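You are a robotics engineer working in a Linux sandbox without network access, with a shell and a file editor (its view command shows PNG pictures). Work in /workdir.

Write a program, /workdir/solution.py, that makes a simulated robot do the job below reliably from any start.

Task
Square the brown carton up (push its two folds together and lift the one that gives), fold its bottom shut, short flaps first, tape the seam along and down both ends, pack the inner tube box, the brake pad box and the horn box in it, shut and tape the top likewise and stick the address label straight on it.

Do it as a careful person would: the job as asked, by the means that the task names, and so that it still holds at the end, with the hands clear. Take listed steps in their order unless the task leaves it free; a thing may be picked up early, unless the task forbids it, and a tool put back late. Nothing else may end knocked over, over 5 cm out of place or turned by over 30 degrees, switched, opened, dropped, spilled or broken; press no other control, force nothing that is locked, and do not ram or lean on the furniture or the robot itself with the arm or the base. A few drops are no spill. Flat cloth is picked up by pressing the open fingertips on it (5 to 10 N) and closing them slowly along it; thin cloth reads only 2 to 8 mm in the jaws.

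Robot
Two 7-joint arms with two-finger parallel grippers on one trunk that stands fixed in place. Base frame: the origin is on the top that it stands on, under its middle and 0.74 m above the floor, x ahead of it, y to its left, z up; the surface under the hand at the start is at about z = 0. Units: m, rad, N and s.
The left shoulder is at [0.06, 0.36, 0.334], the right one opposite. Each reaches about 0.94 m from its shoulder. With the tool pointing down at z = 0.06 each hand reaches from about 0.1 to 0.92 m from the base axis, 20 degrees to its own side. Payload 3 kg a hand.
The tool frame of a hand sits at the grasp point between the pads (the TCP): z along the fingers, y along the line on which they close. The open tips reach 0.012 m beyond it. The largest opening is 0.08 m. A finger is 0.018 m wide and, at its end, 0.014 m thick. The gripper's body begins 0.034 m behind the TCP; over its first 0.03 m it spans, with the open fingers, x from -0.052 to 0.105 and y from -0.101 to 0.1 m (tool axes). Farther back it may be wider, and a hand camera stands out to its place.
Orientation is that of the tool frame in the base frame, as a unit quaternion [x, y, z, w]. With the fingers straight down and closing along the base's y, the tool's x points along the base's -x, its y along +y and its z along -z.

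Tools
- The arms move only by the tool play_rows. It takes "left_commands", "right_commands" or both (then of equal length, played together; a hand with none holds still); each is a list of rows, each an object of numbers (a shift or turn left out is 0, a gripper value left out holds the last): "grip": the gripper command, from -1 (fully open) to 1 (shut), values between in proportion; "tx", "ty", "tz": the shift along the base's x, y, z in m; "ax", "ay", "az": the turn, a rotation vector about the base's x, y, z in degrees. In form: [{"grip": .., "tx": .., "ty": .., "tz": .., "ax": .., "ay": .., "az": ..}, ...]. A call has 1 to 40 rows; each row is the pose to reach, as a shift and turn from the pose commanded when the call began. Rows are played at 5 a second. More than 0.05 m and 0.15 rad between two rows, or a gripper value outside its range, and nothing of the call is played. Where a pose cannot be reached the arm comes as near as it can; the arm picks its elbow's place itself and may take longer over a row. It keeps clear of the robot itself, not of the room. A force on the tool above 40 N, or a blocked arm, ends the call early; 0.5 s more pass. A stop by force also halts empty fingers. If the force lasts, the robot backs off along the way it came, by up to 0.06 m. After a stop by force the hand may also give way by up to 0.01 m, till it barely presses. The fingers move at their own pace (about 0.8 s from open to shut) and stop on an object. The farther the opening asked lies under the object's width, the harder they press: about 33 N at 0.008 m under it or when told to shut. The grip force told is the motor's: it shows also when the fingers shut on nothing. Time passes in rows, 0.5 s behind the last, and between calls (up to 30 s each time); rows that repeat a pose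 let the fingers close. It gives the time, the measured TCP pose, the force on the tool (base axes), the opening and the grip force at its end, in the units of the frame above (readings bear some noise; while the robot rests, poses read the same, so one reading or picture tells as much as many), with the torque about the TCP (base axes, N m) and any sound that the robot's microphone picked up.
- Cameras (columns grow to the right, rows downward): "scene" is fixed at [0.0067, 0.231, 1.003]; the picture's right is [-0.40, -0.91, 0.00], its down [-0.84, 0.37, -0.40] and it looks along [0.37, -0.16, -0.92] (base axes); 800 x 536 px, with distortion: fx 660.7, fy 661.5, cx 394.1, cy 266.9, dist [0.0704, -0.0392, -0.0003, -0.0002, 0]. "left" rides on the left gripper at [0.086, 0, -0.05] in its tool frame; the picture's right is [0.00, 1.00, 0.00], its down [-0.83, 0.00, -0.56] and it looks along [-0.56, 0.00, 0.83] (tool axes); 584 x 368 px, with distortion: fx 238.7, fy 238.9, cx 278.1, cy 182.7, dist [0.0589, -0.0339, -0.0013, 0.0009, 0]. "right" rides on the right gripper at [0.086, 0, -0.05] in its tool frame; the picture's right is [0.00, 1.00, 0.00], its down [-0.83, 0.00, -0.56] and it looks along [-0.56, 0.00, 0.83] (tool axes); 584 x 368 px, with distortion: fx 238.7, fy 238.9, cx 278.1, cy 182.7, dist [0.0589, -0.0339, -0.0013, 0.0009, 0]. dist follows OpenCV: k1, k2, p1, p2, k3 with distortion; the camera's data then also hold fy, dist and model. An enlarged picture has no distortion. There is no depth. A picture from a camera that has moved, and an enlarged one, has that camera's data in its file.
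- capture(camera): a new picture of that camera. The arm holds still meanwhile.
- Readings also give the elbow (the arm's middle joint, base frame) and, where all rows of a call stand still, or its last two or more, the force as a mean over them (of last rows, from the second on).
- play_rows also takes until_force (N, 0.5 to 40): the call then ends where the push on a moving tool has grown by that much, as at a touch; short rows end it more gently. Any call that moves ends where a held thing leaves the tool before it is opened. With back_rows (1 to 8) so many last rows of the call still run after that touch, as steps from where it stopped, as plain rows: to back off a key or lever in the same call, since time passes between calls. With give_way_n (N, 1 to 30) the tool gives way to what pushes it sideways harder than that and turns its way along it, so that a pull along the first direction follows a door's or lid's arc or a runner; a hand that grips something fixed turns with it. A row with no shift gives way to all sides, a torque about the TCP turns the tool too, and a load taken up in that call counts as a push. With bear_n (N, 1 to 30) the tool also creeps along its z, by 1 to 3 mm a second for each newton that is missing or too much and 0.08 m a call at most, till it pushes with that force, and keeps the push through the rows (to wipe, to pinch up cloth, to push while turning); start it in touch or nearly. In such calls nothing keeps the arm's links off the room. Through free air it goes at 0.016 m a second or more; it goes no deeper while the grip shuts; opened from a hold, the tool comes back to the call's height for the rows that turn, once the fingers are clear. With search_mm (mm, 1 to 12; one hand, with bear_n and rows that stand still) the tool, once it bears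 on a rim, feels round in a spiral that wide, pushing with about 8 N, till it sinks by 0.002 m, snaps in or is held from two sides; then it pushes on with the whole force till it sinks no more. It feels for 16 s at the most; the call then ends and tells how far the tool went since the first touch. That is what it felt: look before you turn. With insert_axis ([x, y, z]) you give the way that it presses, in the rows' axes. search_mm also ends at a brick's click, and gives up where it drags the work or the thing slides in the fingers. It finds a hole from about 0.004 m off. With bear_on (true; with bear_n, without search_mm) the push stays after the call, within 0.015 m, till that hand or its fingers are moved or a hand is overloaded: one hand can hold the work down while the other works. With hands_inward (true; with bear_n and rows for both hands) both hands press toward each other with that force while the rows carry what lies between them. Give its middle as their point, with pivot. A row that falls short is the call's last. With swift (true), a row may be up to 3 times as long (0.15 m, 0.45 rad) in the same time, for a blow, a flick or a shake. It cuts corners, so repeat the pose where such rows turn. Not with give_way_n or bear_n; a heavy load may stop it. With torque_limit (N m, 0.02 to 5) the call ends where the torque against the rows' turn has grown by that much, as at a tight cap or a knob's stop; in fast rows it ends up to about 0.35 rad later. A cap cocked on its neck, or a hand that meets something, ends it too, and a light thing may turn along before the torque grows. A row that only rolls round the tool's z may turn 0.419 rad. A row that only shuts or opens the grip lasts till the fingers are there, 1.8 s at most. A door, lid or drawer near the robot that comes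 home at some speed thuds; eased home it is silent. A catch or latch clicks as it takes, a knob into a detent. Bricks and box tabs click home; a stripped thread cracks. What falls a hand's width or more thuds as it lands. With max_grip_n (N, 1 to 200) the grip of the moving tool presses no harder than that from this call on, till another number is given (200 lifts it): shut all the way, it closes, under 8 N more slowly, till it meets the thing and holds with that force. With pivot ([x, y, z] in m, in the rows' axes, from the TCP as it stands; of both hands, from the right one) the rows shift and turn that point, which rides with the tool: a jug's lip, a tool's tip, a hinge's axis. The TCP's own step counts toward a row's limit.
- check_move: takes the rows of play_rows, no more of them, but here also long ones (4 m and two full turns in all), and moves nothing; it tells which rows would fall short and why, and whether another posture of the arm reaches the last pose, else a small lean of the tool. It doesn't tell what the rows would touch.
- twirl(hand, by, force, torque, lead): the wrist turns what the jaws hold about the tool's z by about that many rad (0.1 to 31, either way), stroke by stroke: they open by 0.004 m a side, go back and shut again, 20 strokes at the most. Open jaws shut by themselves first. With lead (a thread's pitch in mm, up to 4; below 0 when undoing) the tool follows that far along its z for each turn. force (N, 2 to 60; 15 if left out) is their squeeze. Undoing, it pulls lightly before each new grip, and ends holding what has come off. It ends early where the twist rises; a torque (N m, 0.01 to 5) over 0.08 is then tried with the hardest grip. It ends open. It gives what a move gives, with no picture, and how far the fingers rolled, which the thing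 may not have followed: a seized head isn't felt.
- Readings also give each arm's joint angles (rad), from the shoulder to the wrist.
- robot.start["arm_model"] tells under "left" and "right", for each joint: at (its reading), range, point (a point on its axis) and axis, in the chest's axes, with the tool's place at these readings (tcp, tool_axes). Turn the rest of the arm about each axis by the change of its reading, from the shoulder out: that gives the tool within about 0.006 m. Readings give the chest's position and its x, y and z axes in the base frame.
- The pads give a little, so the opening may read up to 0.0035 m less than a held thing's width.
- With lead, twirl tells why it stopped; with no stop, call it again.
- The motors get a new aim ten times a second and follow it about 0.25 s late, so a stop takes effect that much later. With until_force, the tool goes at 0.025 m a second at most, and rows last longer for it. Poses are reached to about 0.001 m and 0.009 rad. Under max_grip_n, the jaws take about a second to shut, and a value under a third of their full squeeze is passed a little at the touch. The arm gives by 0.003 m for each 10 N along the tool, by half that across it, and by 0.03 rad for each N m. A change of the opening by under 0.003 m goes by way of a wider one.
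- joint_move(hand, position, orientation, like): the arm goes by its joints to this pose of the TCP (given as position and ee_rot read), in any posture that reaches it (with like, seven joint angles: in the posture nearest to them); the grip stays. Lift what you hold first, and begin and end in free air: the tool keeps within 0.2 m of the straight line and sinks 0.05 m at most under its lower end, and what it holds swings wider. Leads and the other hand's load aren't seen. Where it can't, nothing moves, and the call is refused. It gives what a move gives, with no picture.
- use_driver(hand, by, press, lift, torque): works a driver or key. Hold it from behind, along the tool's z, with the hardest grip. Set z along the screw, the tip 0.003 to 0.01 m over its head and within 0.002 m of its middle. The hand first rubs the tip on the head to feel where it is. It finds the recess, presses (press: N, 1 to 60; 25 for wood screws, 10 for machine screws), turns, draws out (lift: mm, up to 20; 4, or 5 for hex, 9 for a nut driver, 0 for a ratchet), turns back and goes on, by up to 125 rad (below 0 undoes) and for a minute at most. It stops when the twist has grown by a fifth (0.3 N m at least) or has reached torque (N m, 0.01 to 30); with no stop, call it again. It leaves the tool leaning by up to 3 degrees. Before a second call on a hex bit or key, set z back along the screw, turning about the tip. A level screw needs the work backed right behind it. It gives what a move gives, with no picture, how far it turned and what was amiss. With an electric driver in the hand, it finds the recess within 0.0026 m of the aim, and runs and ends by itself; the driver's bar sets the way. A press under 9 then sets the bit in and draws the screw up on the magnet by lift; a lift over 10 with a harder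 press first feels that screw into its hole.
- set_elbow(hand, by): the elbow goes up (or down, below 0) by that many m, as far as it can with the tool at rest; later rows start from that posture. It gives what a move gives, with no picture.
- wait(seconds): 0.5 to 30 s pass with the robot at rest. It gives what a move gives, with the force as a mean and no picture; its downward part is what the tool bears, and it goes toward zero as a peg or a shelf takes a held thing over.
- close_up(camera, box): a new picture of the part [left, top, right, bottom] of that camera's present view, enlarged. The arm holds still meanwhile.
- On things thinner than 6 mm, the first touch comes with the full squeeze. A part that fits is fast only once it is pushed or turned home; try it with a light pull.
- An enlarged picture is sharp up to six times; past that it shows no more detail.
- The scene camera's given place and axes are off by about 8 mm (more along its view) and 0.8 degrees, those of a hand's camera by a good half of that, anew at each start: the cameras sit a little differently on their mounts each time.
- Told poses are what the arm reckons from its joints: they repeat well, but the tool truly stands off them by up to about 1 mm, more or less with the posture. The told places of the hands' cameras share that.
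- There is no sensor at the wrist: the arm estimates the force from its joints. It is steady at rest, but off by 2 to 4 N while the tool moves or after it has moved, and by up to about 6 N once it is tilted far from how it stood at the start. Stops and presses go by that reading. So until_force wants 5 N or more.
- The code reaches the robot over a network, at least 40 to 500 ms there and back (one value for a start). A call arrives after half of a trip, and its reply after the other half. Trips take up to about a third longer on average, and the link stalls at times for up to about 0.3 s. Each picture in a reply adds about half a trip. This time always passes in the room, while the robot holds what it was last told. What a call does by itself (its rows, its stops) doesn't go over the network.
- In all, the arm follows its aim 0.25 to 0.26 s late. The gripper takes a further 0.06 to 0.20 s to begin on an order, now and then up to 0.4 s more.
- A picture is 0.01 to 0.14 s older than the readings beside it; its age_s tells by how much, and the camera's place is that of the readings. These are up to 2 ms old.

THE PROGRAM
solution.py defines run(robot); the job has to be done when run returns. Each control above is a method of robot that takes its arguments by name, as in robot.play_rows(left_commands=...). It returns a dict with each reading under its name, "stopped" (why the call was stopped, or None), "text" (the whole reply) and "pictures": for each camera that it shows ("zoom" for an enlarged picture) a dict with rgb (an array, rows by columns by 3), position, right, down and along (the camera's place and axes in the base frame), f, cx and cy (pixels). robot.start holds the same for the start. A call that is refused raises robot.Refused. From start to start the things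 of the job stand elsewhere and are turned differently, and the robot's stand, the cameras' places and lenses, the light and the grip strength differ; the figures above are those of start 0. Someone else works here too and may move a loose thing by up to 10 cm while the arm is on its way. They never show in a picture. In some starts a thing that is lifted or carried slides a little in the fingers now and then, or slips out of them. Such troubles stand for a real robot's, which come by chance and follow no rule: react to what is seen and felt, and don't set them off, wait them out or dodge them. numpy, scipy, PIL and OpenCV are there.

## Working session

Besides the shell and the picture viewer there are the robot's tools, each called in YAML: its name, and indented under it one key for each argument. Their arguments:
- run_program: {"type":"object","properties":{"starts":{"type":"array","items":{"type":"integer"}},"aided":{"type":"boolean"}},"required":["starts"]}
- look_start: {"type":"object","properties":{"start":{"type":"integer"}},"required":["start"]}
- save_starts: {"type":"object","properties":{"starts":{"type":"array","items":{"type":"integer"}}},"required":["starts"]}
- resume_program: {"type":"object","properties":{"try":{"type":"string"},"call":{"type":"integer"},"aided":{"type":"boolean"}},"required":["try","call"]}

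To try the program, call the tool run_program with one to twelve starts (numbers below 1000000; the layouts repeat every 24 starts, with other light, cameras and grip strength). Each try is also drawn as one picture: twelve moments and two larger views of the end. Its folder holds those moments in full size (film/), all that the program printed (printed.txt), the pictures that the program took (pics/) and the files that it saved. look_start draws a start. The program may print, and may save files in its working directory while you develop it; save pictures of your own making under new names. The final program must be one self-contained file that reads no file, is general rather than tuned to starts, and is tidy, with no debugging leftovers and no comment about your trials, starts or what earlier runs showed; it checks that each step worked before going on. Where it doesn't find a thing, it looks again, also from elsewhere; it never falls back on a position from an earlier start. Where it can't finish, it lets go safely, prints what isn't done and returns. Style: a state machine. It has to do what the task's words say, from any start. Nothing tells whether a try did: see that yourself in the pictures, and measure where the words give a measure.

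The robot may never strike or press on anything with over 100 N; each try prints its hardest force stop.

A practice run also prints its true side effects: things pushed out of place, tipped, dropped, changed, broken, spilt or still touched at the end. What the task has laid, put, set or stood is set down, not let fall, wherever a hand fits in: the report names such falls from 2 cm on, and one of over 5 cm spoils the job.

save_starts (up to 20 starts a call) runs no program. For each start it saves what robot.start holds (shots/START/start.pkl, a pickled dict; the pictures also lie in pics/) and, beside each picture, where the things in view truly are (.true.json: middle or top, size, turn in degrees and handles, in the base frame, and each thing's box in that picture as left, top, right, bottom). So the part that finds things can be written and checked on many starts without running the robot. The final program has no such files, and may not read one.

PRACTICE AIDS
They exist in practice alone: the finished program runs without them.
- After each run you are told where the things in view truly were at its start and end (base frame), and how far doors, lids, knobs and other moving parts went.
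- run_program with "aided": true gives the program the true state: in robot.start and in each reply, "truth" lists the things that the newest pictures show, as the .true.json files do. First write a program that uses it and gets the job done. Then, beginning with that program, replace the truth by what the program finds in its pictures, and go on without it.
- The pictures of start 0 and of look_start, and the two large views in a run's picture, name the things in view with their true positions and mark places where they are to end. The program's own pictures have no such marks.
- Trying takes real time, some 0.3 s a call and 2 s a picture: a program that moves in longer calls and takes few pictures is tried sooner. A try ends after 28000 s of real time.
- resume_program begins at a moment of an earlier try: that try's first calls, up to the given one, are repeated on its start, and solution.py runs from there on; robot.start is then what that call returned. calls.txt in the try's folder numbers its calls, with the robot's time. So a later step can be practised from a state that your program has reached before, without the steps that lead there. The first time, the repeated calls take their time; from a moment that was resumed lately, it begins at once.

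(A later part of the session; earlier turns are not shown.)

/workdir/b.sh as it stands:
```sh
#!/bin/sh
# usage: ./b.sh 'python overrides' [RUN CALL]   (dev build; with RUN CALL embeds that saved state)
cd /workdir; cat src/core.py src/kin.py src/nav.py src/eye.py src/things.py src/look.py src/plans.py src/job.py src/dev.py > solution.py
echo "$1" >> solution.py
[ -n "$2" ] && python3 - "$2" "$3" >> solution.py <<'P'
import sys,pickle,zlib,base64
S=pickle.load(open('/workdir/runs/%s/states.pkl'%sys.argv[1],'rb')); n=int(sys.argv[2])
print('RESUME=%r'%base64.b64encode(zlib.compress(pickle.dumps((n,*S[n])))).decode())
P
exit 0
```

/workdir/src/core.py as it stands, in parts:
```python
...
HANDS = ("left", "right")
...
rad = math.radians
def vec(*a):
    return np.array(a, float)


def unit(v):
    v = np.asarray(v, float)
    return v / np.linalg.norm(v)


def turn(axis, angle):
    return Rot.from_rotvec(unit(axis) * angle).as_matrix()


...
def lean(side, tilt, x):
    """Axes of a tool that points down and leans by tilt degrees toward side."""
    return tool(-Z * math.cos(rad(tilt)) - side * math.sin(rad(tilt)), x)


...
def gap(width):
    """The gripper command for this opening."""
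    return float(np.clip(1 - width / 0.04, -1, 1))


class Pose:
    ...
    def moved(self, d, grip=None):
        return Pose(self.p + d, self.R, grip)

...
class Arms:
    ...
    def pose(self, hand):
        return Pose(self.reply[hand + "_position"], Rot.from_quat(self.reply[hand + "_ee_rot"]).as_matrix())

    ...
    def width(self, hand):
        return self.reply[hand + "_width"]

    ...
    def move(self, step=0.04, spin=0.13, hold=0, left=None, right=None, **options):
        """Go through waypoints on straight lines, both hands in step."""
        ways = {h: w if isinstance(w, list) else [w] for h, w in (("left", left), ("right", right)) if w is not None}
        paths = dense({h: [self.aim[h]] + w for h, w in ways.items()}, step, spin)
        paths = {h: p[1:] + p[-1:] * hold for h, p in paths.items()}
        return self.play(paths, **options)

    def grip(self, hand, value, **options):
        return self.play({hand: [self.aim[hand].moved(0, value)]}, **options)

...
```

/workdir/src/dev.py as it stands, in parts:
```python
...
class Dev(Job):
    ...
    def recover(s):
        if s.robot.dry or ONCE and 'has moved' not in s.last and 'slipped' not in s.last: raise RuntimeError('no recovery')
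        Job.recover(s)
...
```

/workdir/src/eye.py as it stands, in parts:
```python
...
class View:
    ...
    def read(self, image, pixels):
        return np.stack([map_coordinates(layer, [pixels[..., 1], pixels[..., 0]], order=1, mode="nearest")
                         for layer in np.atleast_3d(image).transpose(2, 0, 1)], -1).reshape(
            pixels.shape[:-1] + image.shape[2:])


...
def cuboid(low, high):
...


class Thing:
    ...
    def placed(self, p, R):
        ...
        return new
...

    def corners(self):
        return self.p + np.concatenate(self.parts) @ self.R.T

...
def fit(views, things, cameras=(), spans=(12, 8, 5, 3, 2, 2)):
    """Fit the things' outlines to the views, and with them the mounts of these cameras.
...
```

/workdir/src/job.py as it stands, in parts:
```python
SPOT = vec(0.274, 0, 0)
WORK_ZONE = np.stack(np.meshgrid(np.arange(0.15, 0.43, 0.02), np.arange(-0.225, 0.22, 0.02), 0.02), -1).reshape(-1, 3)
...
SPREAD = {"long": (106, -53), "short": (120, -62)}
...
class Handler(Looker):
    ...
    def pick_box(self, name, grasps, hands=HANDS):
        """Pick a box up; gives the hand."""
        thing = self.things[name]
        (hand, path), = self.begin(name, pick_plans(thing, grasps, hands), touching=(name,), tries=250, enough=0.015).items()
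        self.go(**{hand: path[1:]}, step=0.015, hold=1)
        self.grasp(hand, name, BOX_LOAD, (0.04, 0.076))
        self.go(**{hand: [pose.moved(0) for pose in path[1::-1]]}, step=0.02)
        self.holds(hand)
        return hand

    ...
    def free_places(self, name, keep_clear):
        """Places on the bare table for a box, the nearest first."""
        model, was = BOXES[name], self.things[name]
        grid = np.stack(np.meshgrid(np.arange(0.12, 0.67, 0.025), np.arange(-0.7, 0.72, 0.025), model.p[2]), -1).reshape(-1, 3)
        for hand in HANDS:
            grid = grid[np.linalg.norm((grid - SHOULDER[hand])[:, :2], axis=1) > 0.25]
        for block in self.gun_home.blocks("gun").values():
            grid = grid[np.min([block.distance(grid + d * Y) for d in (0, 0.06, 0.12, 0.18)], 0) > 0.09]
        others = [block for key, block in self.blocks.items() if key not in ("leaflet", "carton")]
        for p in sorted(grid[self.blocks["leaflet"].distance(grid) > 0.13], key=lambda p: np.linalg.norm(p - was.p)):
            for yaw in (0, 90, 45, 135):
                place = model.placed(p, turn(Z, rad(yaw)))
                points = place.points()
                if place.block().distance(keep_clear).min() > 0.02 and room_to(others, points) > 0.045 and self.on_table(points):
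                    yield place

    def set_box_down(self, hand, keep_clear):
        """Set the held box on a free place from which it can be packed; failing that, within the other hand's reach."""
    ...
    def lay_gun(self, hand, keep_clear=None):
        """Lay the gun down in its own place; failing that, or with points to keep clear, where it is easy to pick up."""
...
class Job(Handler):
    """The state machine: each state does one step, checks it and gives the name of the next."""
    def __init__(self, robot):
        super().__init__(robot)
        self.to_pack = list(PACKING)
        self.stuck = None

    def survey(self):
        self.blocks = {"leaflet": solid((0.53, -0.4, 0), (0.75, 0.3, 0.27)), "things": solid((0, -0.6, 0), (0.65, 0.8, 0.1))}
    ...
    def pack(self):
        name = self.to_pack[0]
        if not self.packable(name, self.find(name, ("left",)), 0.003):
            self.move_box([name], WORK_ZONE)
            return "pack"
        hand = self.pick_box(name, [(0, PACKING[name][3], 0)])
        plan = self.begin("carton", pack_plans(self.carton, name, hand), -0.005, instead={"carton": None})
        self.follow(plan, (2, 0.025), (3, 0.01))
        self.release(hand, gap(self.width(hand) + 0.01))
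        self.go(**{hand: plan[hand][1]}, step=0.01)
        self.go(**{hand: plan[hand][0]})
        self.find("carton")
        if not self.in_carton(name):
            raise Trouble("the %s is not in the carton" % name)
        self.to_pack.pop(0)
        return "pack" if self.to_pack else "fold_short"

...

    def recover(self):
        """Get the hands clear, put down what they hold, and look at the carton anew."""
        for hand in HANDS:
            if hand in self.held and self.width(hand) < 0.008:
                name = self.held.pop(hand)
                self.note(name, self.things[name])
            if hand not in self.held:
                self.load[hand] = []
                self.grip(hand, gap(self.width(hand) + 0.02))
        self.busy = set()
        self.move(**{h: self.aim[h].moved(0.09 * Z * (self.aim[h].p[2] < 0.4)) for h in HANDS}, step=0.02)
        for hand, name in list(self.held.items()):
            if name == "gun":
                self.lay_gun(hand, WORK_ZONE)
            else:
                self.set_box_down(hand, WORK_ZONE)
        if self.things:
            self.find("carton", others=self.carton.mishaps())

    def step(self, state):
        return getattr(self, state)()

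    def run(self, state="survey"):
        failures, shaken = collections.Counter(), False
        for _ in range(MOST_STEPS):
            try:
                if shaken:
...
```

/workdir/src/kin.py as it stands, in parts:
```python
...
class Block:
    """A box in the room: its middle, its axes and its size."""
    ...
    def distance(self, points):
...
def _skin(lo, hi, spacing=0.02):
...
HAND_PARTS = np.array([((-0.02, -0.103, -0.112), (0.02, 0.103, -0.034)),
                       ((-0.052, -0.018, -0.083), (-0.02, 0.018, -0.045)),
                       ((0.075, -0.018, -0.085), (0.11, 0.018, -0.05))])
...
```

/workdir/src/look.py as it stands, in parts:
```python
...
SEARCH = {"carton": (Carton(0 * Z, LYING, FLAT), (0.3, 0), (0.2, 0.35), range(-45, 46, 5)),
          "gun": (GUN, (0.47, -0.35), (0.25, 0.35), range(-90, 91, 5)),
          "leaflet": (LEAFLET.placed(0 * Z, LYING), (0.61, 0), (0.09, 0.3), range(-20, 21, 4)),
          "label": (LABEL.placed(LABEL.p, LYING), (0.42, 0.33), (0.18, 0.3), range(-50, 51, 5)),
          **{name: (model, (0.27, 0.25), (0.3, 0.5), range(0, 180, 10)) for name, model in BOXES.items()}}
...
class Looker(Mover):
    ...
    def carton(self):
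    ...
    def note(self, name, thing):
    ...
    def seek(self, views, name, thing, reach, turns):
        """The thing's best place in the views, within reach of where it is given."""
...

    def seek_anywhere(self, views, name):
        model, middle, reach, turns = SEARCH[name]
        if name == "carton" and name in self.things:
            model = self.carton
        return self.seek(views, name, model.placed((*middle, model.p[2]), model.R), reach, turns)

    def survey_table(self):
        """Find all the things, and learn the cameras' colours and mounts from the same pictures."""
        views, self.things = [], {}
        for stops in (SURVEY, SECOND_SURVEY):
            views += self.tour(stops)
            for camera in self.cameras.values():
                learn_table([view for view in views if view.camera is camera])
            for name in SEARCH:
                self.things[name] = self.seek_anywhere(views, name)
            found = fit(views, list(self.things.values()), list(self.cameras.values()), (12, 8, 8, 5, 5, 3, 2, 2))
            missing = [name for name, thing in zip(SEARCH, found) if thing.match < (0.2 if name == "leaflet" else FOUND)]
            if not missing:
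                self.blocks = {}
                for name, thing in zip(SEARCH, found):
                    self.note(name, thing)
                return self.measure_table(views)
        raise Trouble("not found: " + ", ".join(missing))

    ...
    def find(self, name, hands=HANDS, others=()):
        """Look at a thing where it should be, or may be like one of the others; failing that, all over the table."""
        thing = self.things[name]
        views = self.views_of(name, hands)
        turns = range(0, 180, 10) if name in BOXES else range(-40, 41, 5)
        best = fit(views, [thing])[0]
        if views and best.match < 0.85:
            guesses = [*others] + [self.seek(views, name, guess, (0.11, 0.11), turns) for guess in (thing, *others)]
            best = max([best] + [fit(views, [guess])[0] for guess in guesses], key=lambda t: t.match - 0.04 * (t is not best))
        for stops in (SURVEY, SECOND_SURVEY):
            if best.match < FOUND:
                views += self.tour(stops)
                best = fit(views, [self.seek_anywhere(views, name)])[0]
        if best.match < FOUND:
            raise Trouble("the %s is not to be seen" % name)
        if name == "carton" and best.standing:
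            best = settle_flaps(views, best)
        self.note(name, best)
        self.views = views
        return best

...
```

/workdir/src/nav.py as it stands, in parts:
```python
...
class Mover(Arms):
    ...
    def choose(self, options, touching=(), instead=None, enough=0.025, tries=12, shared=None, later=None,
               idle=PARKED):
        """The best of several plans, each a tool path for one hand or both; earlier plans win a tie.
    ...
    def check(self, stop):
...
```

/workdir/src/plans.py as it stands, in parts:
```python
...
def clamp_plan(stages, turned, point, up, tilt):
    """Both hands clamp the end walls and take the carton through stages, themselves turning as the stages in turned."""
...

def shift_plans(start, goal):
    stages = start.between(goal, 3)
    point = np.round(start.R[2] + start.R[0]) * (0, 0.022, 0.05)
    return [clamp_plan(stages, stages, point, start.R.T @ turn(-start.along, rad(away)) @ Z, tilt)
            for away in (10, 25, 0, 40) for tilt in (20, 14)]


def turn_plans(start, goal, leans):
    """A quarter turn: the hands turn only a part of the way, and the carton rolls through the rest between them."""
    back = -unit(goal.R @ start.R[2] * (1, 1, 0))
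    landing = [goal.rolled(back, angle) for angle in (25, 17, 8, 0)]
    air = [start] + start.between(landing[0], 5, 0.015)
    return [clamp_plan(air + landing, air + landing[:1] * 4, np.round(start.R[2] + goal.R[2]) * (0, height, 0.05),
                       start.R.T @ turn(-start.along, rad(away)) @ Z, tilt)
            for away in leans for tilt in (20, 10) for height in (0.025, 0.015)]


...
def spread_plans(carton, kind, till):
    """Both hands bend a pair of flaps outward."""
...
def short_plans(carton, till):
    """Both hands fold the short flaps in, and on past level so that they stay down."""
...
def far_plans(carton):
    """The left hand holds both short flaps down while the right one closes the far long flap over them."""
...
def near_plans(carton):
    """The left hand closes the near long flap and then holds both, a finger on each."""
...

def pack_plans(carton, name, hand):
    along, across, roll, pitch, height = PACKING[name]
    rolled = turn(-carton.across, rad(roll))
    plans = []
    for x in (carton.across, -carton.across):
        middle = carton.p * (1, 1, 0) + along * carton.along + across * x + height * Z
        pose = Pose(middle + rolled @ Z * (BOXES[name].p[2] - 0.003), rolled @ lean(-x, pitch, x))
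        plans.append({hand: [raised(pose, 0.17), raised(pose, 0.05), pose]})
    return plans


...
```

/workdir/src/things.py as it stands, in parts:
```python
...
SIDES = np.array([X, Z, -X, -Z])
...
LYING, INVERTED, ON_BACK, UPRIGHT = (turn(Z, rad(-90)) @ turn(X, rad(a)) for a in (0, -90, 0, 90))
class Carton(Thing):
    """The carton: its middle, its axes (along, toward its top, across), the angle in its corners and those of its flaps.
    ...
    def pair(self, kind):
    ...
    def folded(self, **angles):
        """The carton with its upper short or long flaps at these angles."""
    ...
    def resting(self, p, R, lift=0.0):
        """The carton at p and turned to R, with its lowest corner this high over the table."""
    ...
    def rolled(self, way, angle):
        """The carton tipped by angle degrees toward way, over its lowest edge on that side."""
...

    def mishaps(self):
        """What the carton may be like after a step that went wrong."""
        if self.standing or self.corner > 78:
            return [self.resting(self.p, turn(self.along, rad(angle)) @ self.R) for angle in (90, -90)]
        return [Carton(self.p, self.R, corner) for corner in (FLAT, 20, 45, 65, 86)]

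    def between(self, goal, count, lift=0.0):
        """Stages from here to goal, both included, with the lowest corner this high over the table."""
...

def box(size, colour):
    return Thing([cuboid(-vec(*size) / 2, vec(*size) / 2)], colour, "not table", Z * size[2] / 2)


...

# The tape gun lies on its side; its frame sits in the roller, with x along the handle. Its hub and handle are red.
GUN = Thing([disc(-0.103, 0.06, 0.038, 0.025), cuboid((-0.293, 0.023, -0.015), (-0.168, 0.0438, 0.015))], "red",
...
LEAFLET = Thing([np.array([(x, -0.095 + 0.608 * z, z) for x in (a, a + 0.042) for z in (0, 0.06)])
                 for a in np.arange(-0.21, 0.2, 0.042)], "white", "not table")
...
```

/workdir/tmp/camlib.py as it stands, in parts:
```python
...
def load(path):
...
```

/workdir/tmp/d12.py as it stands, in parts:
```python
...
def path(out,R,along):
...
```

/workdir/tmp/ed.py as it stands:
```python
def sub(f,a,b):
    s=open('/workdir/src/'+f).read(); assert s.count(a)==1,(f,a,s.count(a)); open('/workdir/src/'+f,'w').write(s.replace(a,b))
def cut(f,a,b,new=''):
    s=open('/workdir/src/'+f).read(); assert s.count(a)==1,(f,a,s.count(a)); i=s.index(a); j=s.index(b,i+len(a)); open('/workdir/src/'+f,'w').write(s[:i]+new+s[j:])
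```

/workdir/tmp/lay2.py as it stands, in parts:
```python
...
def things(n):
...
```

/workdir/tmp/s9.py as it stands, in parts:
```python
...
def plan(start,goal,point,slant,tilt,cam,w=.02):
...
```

```bash
cd /workdir; cat > tmp/ck.py <<'E'
import sys
for f in ('core','kin','nav','eye','things','look','plans','job'): exec(compile(open('/workdir/src/%s.py'%f).read(),f,'exec'))
np.set_printoptions(precision=0,suppress=True,linewidth=200)
SK=[_skin(lo,hi,.004) for lo,hi in HAND_PARTS]
NM=[w+k for w in ('R','B','L','F') for k in ('wall','bot','top')]
def pblocks(c):
    out=[]
    for P in c.corners().reshape(-1,8,3):
        e=np.array([P[4]-P[0],P[2]-P[0],P[1]-P[0]]); s=np.linalg.norm(e,axis=1); out.append(Block(P.mean(0),(e/s[:,None]).T,s))
    return out
def gapto(pose,c):
    best=(9,'')
    for n,b in zip(NM,pblocks(c)):
        for k,s in zip(('slab','block','cam'),SK):
            d=b.distance(pose.p+s@pose.R.T).min()
            if d<best[0]: best=(d,k+'/'+n)
    return best
def worst(pairs):
    r=[(*gapto(p,c),i) for i,(p,c) in enumerate(pairs)]; d,n,i=min(r); return '%.0f %s@%d'%(1e3*d,n,i)
def allgaps(pose,c,lim=.004):
    return ' '.join('%s/%s %.0f'%(k,n,1e3*d) for n,b in zip(NM,pblocks(c)) for k,s in zip(('slab','block','cam'),SK) for d in [b.distance(pose.p+s@pose.R.T).min()] if d<lim)
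def setflap(c,out,a):
    f=c.flaps.copy(); f[c.end,(SIDES@c.R.T@out).argmax()]=a; return Carton(c.p,c.R,c.corner,f)
if __name__=='__main__':
    inv=Carton(SPOT,INVERTED); 
    for kind,c in (('long',inv),('short',inv.folded(long=-53))):
        till=SPREAD[kind][0]; A=(10,10,0,-20,-40,-60,-80,-95,-till)
        print('spread',kind,[ '|'.join(worst([(p,c.folded(**{kind:min(a,0)})) for p,a in zip(w,A)]) for w in plan.values()) for plan in spread_plans(c,kind,till)])
    for c,till in ((inv.folded(long=-53),132),(Carton(SPOT,UPRIGHT).folded(long=-53,short=-62),122)):
        first=min(c.pair('short').min(),0)-6; A=[first+6]*3+[a for a in (-45,-30,-15,0,20,40,60,75,90,105,115) if a>first+5]+[till]
        print('short',[worst([(p,c.folded(short=a)) for p,a in zip(plan['left'],A)]) for plan in short_plans(c,till)])
    c=inv.folded(long=-53,short=90); v=c.across; A=(-53,-53,-53,-45,-25,0,20,40,60,75,88,88)
    print('far',['|'.join(worst([(p,setflap(c,v,a)) for p,a in zip(w,A)]) for w in plan.values()) for plan in far_plans(c)])
    c=setflap(c,v,90); A=A[1:-1]+(88,)*3
    print('near',[worst([(p,setflap(c,-v,a)) for p,a in zip(plan['left'],A)]) for plan in near_plans(c)])
    for name,s,g,leans in (('invert',Carton(.33*X,LYING),inv,(0,10,20,-10)),('lay',inv.folded(long=90,short=90),inv.folded(long=90,short=90).resting(.29*X,ON_BACK),(70,80,60))):
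        back=-unit(g.R@s.R[2]*(1,1,0)); landing=[g.rolled(back,a) for a in (25,17,8,0)]; st=[s]+s.between(landing[0],5,.015)+landing
        print(name,[worst(list(zip([p.moved(.003*Y) for p in plan['left'][2:]],st))) for plan in turn_plans(s,g,leans)])
    for across in (.05,.02,0):
      for tilt in (20,30,42):
        print(across,tilt,[allgaps(clamp_plan([inv],[inv],np.round(inv.R[2]+inv.R[0])*(0,.022,across),inv.R.T@turn(-inv.along,rad(away))@Z,tilt)['left'][2].moved(.003*Y),inv) for away in (0,10,25,45,60)])
E
python3 tmp/ck.py
```

```text
spread long ['21 slab/Fbot@1|17 slab/Bbot@1', '22 slab/Fbot@1|17 slab/Bbot@1', '21 slab/Fbot@1|17 slab/Bbot@1', '22 slab/Fbot@1|17 slab/Bbot@1', '21 slab/Fbot@1|17 slab/Bbot@1', '22 slab/Fbot@1|17 slab/Bbot@1', '17 slab/Bbot@1|21 slab/Fbot@1', '17 slab/Bbot@1|22 slab/Fbot@1', '17 slab/Bbot@1|21 slab/Fbot@1', '17 slab/Bbot@1|22 slab/Fbot@1', '17 slab/Bbot@1|21 slab/Fbot@1', '17 slab/Bbot@1|22 slab/Fbot@1']
spread short ['20 slab/Lbot@1|20 slab/Rbot@1', '6 slab/Lbot@1|6 slab/Rbot@1', '-1 slab/Lbot@1|-1 slab/Rbot@1']
short ['1 slab/Bbot@11', '-2 slab/Bbot@11', '-2 slab/Bbot@10', '1 slab/Bbot@11', '-2 slab/Bbot@11', '-2 slab/Bbot@10', '1 slab/Bbot@11', '-2 slab/Bbot@11', '-2 slab/Bbot@10']
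short ['4 slab/Btop@14', '-2 slab/Ftop@14', '-2 slab/Ftop@13', '-2 slab/Ltop@2', '-2 slab/Ftop@14', '-2 slab/Ftop@13', '-0 slab/Ltop@3', '-2 slab/Ftop@14', '-2 slab/Ftop@13']
far ['-1 cam/Fbot@1|10 slab/Bbot@10', '-1 cam/Fbot@1|10 slab/Bbot@10', '-1 cam/Fbot@1|10 slab/Bbot@10', '-1 cam/Fbot@1|1 cam/Lwall@10', '-1 cam/Fbot@1|10 slab/Bbot@10', '-1 cam/Fbot@1|10 slab/Bbot@10', '-1 cam/Fbot@1|10 slab/Bbot@10', '-1 cam/Fbot@1|1 cam/Lwall@10']
near ['7 slab/Fbot@1', '7 slab/Fbot@1', '13 slab/Fbot@1', '7 slab/Fbot@1', '7 slab/Fbot@1', '13 slab/Fbot@1', '6 slab/Fbot@1', '6 slab/Fbot@1', '13 slab/Fbot@1', '6 slab/Fbot@1', '6 slab/Fbot@1', '13 slab/Fbot@1']
invert ['5 slab/Lbot@8', '5 slab/Lbot@8', '-2 slab/Lbot@8', '-2 slab/Lbot@8', '5 slab/Lbot@9', '5 slab/Lbot@9', '-2 slab/Lbot@9', '-2 slab/Lbot@9', '5 slab/Ltop@0', '5 slab/Ltop@0', '-2 slab/Lwall@0', '-2 slab/Ltop@0', '5 slab/Lbot@8', '5 slab/Lbot@8', '-2 slab/Lbot@7', '-2 slab/Lbot@7']
lay ['10 slab/Bwall@4', '9 slab/Lwall@6', '5 slab/Btop@9', '3 slab/Bwall@4', '5 slab/Ltop@9', '5 slab/Ltop@9', '-2 slab/Ltop@9', '-2 slab/Ltop@9', '10 slab/Bwall@4', '7 slab/Lwall@0', '5 slab/Bwall@4', '1 slab/Bwall@4']
0.05 20 ['block/Lbot -2', 'block/Bbot -2 block/Lbot -2', 'block/Bbot -2 block/Lbot -2', 'block/Bbot -2 block/Lbot 2', '']
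0.05 30 ['block/Lbot -2', 'block/Bbot -1 block/Lbot -2', 'block/Bbot -1 block/Lbot -2', 'block/Bbot 2', '']
0.05 42 ['', '', '', '', '']
0.02 20 ['block/Lbot -2', 'block/Lbot -2', 'block/Bbot -0 block/Lbot -2', 'block/Bwall 4 block/Bbot -2 block/Lbot -2', 'block/Bwall -2 block/Bbot -2 block/Lwall -1 block/Lbot -2']
0.02 30 ['block/Lbot -2', 'block/Lbot -2', 'block/Lbot -2', 'block/Bbot -1 block/Lbot -2', 'block/Bwall -1 block/Bbot -1 block/Lwall 1 block/Lbot -1']
0.02 42 ['', '', '', '', '']
0 20 ['block/Lbot -2', 'block/Lbot -2', 'block/Lbot -2', 'block/Bbot -1 block/Lbot -2', 'block/Bwall -1 block/Bbot -2 block/Lwall -2 block/Lbot -2']
0 30 ['block/Lbot -2', 'block/Lbot -2', 'block/Lbot -2', 'block/Lbot -2', 'block/Bwall 1 block/Lwall -2 block/Lbot -2']
0 42 ['', '', '', '', '']
```

```bash
cd /workdir; python3 - <<'E'
import sys; sys.path.insert(0,'tmp')
from ed import *
cut('plans.py','def shift_plans(start, goal):','def turn_plans','''def shift_plans(start, goal):
    """The hands lean far enough to stay clear of upright flaps, or else meet no more than the short ones."""
    stages = start.between(goal, 3)
    return [clamp_plan(stages, stages, np.round(start.R[2] + start.R[0]) * (0, 0.022, across),
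                       start.R.T @ turn(-start.along, rad(away)) @ Z, tilt)
            for tilt, across, away in ((42, 0.03, 10), (42, 0.05, 30), (42, 0.05, 50), (30, 0.02, 10), (22, 0.02, 0))]


''')
sub('plans.py','for away in leans for tilt in (20, 10) for height in (0.025, 0.015)]','for away in leans for tilt in (20, 25, 18) for height in (0.025, 0.015)]')
E
cat tmp/all.sh tmp/sm.py; cat tmp/dry.py | head -70 | cut -c1-200
```

```text
#!/bin/sh
# dry-run the given starts, two at a time
cd /workdir; for n in "$@"; do echo $n; done | OMP_NUM_THREADS=1 OPENBLAS_NUM_THREADS=1 xargs -P2 -I{} sh -c 'python3 tmp/dry.py {} > tmp/o{}.txt 2>&1'
import sys,re
# print only the weak or failing lines of dry runs
for n in sys.argv[2:]:
    L=open('/workdir/tmp/o%s.txt'%n).read().splitlines(); print('==',n,'moves',re.findall(r'([lr]-\w+)',' '.join(l for l in L if 'make_room' in l)),'| end:',L[-1][:60])
    for l in L:
        bad=[m for m in re.findall(r'\[#\d+ (-?\d+)([^\]]*)\]',l) if int(m[0])<int(sys.argv[1])]
        if bad: print('   ',l.split(':')[0],'; '.join(a+b for a,b in bad))
        elif not re.match(r'\d+ \w+:',l) and 'CRASH' not in l and 'guessed' not in l: print('   ',l[:150])
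"""Kinematic dry run of solution.py: python3 tmp/dry.py START"""
import sys,pickle,json,glob,numpy as np
g={'__name__':'sol'}; exec(compile(open('/workdir/solution.py').read(),'solution.py','exec'),g)
Rot=g['Rot']; Pose=g['Pose']
GUNS={}
class Robot:
    class Refused(Exception): pass
    dry_=True
    def __init__(s,n,log=None,call=None):
        s.start=pickle.load(open('/workdir/shots/%d/start.pkl'%n,'rb')); T={}
        for f in glob.glob('/workdir/shots/%d/pics/*.true.json'%n):
            for t in json.load(open(f))['things']: T[t['name']]=t
        import lay2; T=lay2.things(n)
        if 'brown carton' not in T:
            q=T['brown carton inside']; a=np.radians(q['yaw']); T['brown carton']=dict(name='brown carton',centre=[q.get('centre',q.get('top'))[0]-.0445*np.sin(a),q.get('centre',q.get('top'))[1]+.0445
        if 'red tape gun' not in T: T['red tape gun']=dict(centre=[.33,T['brown carton']['centre'][1]-.39,.029],yaw=0); print('(gun guessed)')
        for k in T: T[k]['name']=k
        s.start['truth']=list(T.values())
        if log:
            L=pickle.load(open(log+'/log.pkl','rb'))
            for e in L[:call%len(L)+1]: s.start.update(e[2])
        s.q={h:np.array(s.start[h+'_joint angles']) for h in g['HANDS']}; s.t=0; s.w={h:.08 for h in s.q}
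        s.cmd={h:g['forward'](h,s.q[h]) for h in s.q}
    def rep(s,**k):
        r=dict(s.start); r.update(stopped=None,text='',clock=s.t,heard='rip snap',left_wrist_force=[0,15,0],right_wrist_force=[0,-15,0])
        for h in s.q:
            P=g['forward'](h,s.q[h]); r[h+'_position']=P.p.tolist(); r[h+'_ee_rot']=Rot.from_matrix(P.R).as_quat().tolist(); r[h+'_joint angles']=s.q[h].tolist(); r[h+'_width']=s.w[h]
        r.update(k); return r
    def play_rows(s,left_commands=None,right_commands=None,swift=False,**o):
        extra={}
        for h,rows in (('left',left_commands),('right',right_commands)):
            if not rows: continue
            assert len(rows)<=40
            c=s.cmd[h]; last=c
            for i,r in enumerate(rows):
                P=Pose(c.p+[r.get(k,0) for k in ('tx','ty','tz')],Rot.from_rotvec(np.radians([r.get(k,0) for k in ('ax','ay','az')])).as_matrix()@c.R)
                k=3 if swift else 1
                if np.linalg.norm(P.p-last.p)>0.05*k or np.linalg.norm(g['rotvec'](P.R@last.R.T))>0.15*k: raise s.Refused('row too long')
                q=g['follow'](h,s.q[h][None],[P])[0,0]
                if (q>g['JOINT_HI']).any() or (q<g['JOINT_LO']-[0,0,0,0,0,.376,0]).any():
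                    extra[h+' hand out of reach']=1; print('   short',h,i,np.round(s.q[h],2).tolist(),np.round(q,2).tolist()); last=g['forward'](h,s.q[h]); break
                s.q[h]=q; last=P
                if 'grip' in r: s.w[h]=max((r['grip']>0.9)*(0.022 if P.p[2]>.06 or s.job.state=='tape' or min(b.distance(P.p) for b in s.job.things['gun'].blocks('gun').values())<.01 else .048),(1-r['
            s.cmd[h]=last
        s.t+=0.2*len(left_commands or right_commands)+.5
        return s.rep(**extra)
    def joint_move(s,hand,position,orientation,like=None):
        P=Pose(position,Rot.from_quat(orientation).as_matrix()); Q=g['postures'](hand,P,0.01); like=s.q[hand] if like is None else like
        s.q[hand]=Q[np.linalg.norm(Q-like,axis=1).argmin()]; s.cmd[hand]=P; s.t+=3; return s.rep()
    def __getattr__(s,n): return lambda **k:s.rep()
if __name__=='__main__':
    g['run'](Robot(int(sys.argv[1]),*([sys.argv[2],int(sys.argv[3])] if len(sys.argv)>2 else [])))
```

```bash
cd /workdir; sed -i "s/and 'slipped' not in s.last/and 'slipped' not in s.last and 'left the tool' not in s.last/" src/dev.py; ./b.sh ''; time tmp/all.sh 3 11 0 7; for n in 3 11; do cut -c1-330 tmp/o$n.txt | sed -n '/square/,$p'; done
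```

```text
57 square: [#2 15]
74 invert: [#6 14 apart 190 arms 143 |l joints 51@2/24 at feeder 5 |r joints 14@2/24]
93 spread_long: [#11 21]
111 fold_short: [#2 25]
121 fold_long: [#0 25] [#0 25]
147 tape: [#0 15 |r joints 16@3/7 at gun roll 5] r-gun [#0 25] [#1 25] put[ 30. -43.]
186 check_tape:
193 lay_down: [#22 17]
214 stand_up: [#1 25] [#0 25]
242 spread_long: [#5 8 apart 36 arms 29 |l pole 8@9/14 |r self 29@0/14]
257 spread_short: [#2 25]
272 pack: [#2 15] l-inne [#0 25] put[28.  5.]
297 pack: [#2 9 |l joints 9@2/5] l-brak [#0 25] put[28. -0.]
319 pack: [#0 15] l-horn [#0 25] put[26. -5.]
341 fold_short: [#8 18]
352 fold_long: [#0 25] [#0 25]
374 tape: [#0 15 |r joints 15@3/7 at gun roll 5] r-gun [#0 25] [#1 25] put[ 29. -39.]
412 check_tape:
418 label: [#1 15] [#6 21]
437 press_label: [#0 25]
451 put_back:
453 finish:
80 square: [#0 15]
98 invert: [#8 11 apart 202 arms 138 |l joints 13@1/24 |r leaflet 11@20/24]
115 spread_long: [#11 21]
134 fold_short: [#2 25]
144 fold_long: [#0 25] [#0 25]
168 tape: [#0 15 |r joints 20@3/7 at gun roll 5] r-gun [#0 25] [#1 25] put[ 31. -41.]
209 check_tape:
216 lay_down: [#8 6 apart 202 arms 145 |l joints 12@22/24 |r leaflet 6@3/24]
234 stand_up: [#1 25] [#0 25]
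262 spread_long: [#5 8 apart 36 arms 29 |l pole 8@9/14 |r self 29@0/14]
276 spread_short: [#2 25]
293 pack: [#0 15] l-inne [#0 25] put[28.  5.]
317 pack: [#0 15] l-brak [#0 25] put[28. -0.]
342 pack: [#2 15] l-horn [#0 25] put[26. -5.]
366 fold_short: [#8 18]
377 fold_long: [#1 25] [#0 25] [#4 11 |l pole 11@2/18]
413 tape: [#0 15 |r joints 20@3/7 at gun roll 5] r-gun [#0 9 |r leaflet 9@29/37] [#1 25] put[ 31. -41.]
452 check_tape:
456 label: [#0 15] [#6 10 apart 13 arms 27 |l pole 12@10/18 |r joints 10@0/18]
477 press_label: [#0 25]
488 put_back: [#1 25] [#0 15 |r joints 20@3/7 at gun roll 5] r-gun put[ 22. -16.]
515 finish:
real	2m44.062s
user	5m2.312s
sys	0m1.664s
```

```bash
cd /workdir; python3 - <<'E'
import sys; sys.path.insert(0,'tmp')
from ed import *
cut('things.py','def box(size, colour):','# The tape gun lies','''class Box(Thing):
    def __init__(self, size, colour):
        super().__init__([cuboid(-vec(*size) / 2, vec(*size) / 2)], colour, "not table", Z * size[2] / 2)
        self.size = size

    def mishaps(self):
        """The box as it may lie after a fall."""
        long, middle, short = sorted(self.size, reverse=True)
        boxes = [Box(size, self.colour) for size in ((long, middle, short), (long, short, middle), (middle, short, long))]
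        return [box.placed((*self.p[:2], box.p[2]), self.R) for box in boxes]


BOXES = {"inner tube box": Box((0.105, 0.052, 0.05), "green"), "brake pad box": Box((0.07, 0.046, 0.03), "red"),
         "horn box": Box((0.075, 0.055, 0.045), "blue")}

''')
sub('eye.py','''    def corners(self):
        return self.p + np''','''    def mishaps(self):
        """What else the thing may be like after a step that went wrong."""
        return []

    def corners(self):
        return self.p + np''')
sub('things.py','''        """What the carton may be like after a step that went wrong."""
''','')
sub('things.py','''        """The box as it may lie after a fall."""
''','')
cut('look.py','    def seek_anywhere(self, views, name):','    def survey_table','''    def seek_anywhere(self, views, name, model):
        _, middle, reach, turns = SEARCH[name]
        return self.seek(views, name, model.placed((*middle, model.p[2]), model.R), reach, turns)

''')
sub('look.py','''            for name in SEARCH:
                self.things[name] = self.seek_anywhere(views, name)
''','''            for name, (model, *_) in SEARCH.items():
                self.things[name] = self.seek_anywhere(views, name, model)
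''')
sub('look.py','''                best = fit(views, [self.seek_anywhere(views, name)])[0]
''','''                best = max((fit(views, [self.seek_anywhere(views, name, guess)])[0] for guess in (thing, *others)),
                           key=lambda t: t.match)
''')
sub('job.py','''        model, was = BOXES[name], self.things[name]
        grid = np.stack(np.meshgrid(np.arange(0.12, 0.67, 0.025), np.arange(-0.7, 0.72, 0.025), model.p[2]), -1).reshape(-1, 3)
''','''        box = self.things[name]
        grid = np.stack(np.meshgrid(np.arange(0.12, 0.67, 0.025), np.arange(-0.7, 0.72, 0.025), box.p[2]), -1).reshape(-1, 3)
''')
sub('job.py','np.linalg.norm(p - was.p)','np.linalg.norm(p - box.p)')
sub('job.py','place = model.placed(p, turn(Z, rad(yaw)))','place = box.placed(p, turn(Z, rad(yaw)))')
sub('job.py','BOX_LOAD, (0.04, 0.076))','BOX_LOAD, (0.024, 0.076))')
sub('job.py','pack_plans(self.carton, name, hand)','pack_plans(self.carton, name, self.things[name], hand)')
sub('plans.py','def pack_plans(carton, name, hand):','def pack_plans(carton, name, box, hand):')
sub('plans.py','''        middle = carton.p * (1, 1, 0) + along * carton.along + across * x + height * Z
        pose = Pose(middle + rolled @ Z * (BOXES[name].p[2] - 0.003), rolled @ lean(-x, pitch, x))
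''','''        middle = carton.p * (1, 1, 0) + along * carton.along + across * x + (height + box.p[2] - BOXES[name].p[2]) * Z
        pose = Pose(middle + rolled @ Z * (box.p[2] - 0.003), rolled @ lean(-x, pitch, x))
''')
cut('job.py','    def recover(self):','    def step(self, state)','''    def recover(self):
        """Get the hands clear, look for what they have lost, put down what they hold, and look at the carton anew."""
        for hand in HANDS:
            if hand in self.held and self.width(hand) < 0.008:
                name, pose = self.held.pop(hand), self.pose(hand)
                thing, R = self.things[name], pose.R @ self.holding[hand].R.T
                p = pose.p - R @ self.holding[hand].p
                self.note(name, thing.placed((*p[:2], thing.p[2]), turn(Z, math.atan2(R[1, 0], R[0, 0]))))
                self.lost.append(name)
            if hand not in self.held:
                self.load[hand] = []
                self.grip(hand, gap(self.width(hand) + 0.02))
        self.busy = set()
        self.move(**{h: self.aim[h].moved(0.09 * Z * (self.aim[h].p[2] < 0.4)) for h in HANDS}, step=0.02)
        for hand, name in list(self.held.items()):
            if name == "gun":
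                self.lay_gun(hand, WORK_ZONE)
            else:
                self.set_box_down(hand, WORK_ZONE)
        while self.lost:
            name = self.lost.pop()
            self.find(name, others=self.things[name].mishaps())
        if self.things:
            self.find("carton", others=self.carton.mishaps())

''')
sub('job.py','''        self.stuck = None

    def survey''','''        self.lost = []
        self.stuck = None

    def survey''')
E
grep -n "seek_anywhere\|SEARCH" src/*.py | cut -c1-150
cat > tmp/t4.py <<'E'
from ck import *
c=Carton(SPOT,UPRIGHT).folded(long=-53,short=-62); till=122
first=-68; A=[first+6]*3+[a for a in (-45,-30,-15,0,20,40,60,75,90,105,115) if a>first+5]+[till]
print([(a,allgaps(p,c.folded(short=a),.003)) for p,a in zip(short_plans(c,till)[8]['left'],A)])
class R: start=None
import pickle; R.start=pickle.load(open('/workdir/shots/11/start.pkl','rb')); a=Job(R)
for lx in (.61,.58):
  a.blocks={}; a.note('leaflet',LEAFLET.placed(vec(lx,-.05,0),LYING))
  for nm,c in (('inv',Carton(SPOT,INVERTED)),('up',Carton(SPOT,UPRIGHT)),('back',Carton(.29*X,ON_BACK))):
    for d in ((-.02,.02,0),(.02,-.03,0)):
      s=c.resting(c.p+d,turn(Z,.1)@c.R); P=shift_plans(s,c)
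      print(lx,nm,d,[round(1e3*a.choose([p])[0]) for p in P])
E
cd tmp; python3 t4.py
```

```text
src/dev.py:100:        for n,(m,*_) in SEARCH.items():
src/look.py:10:SEARCH = {"carton": (Carton(0 * Z, LYING, FLAT), (0.3, 0), (0.2, 0.35), range(-45, 46, 5)),
src/look.py:90:    def seek_anywhere(self, views, name, model):
src/look.py:91:        _, middle, reach, turns = SEARCH[name]
src/look.py:101:            for name, (model, *_) in SEARCH.items():
src/look.py:102:                self.things[name] = self.seek_anywhere(views, name, model)
src/look.py:104:            missing = [name for name, thing in zip(SEARCH, found) if thing.match < (0.2 if name == "leaflet" else FOUND)]
src/look.py:107:                for name, thing in zip(SEARCH, found):
src/look.py:132:                best = max((fit(views, [self.seek_anywhere(views, name, guess)])[0] for guess in (thing, *others)),
[(-62, ''), (-62, ''), (-62, 'slab/Ltop 1'), (-45, 'slab/Ltop -2'), (-30, 'slab/Ltop 2'), (-15, ''), (0, ''), (20, ''), (40, ''), (60, ''), (75, ''), (90, 'slab/Ftop 2'), (105, 'slab/Ftop -2'), (115, 'slab/Ftop -2'), (122, 'slab/Ftop -2')]
0.61 inv (-0.02, 0.02, 0) [-1000, 24, 25, -1000, -1000]
0.61 inv (0.02, -0.03, 0) [12, 25, 25, 20, 10]
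0.61 up (-0.02, 0.02, 0) [-1000, 24, 25, -1000, -1000]
0.61 up (0.02, -0.03, 0) [12, 25, 25, 20, 10]
0.61 back (-0.02, 0.02, 0) [-1000, 18, 25, -1000, -1000]
0.61 back (0.02, -0.03, 0) [20, 25, 25, 25, 17]
0.58 inv (-0.02, 0.02, 0) [-1000, 24, 25, -1000, -1000]
0.58 inv (0.02, -0.03, 0) [12, 25, 25, 20, 10]
0.58 up (-0.02, 0.02, 0) [-1000, 24, 25, -1000, -1000]
0.58 up (0.02, -0.03, 0) [12, 25, 25, 20, 10]
0.58 back (-0.02, 0.02, 0) [-1000, 18, 25, -1000, -1000]
0.58 back (0.02, -0.03, 0) [20, 25, 25, 25, 17]
```

```bash
cd /workdir; python3 - <<'E'
import sys; sys.path.insert(0,'tmp')
from ed import *
sub('plans.py','((42, 0.03, 10), (42, 0.05, 30), (42, 0.05, 50), (30, 0.02, 10), (22, 0.02, 0))','((42, 0.05, 30), (42, 0.05, 50), (42, 0.03, 10), (30, 0.02, 10))')
E
./b.sh 'ONCE=True;LOUD=()'
```

```text
(no output)
```

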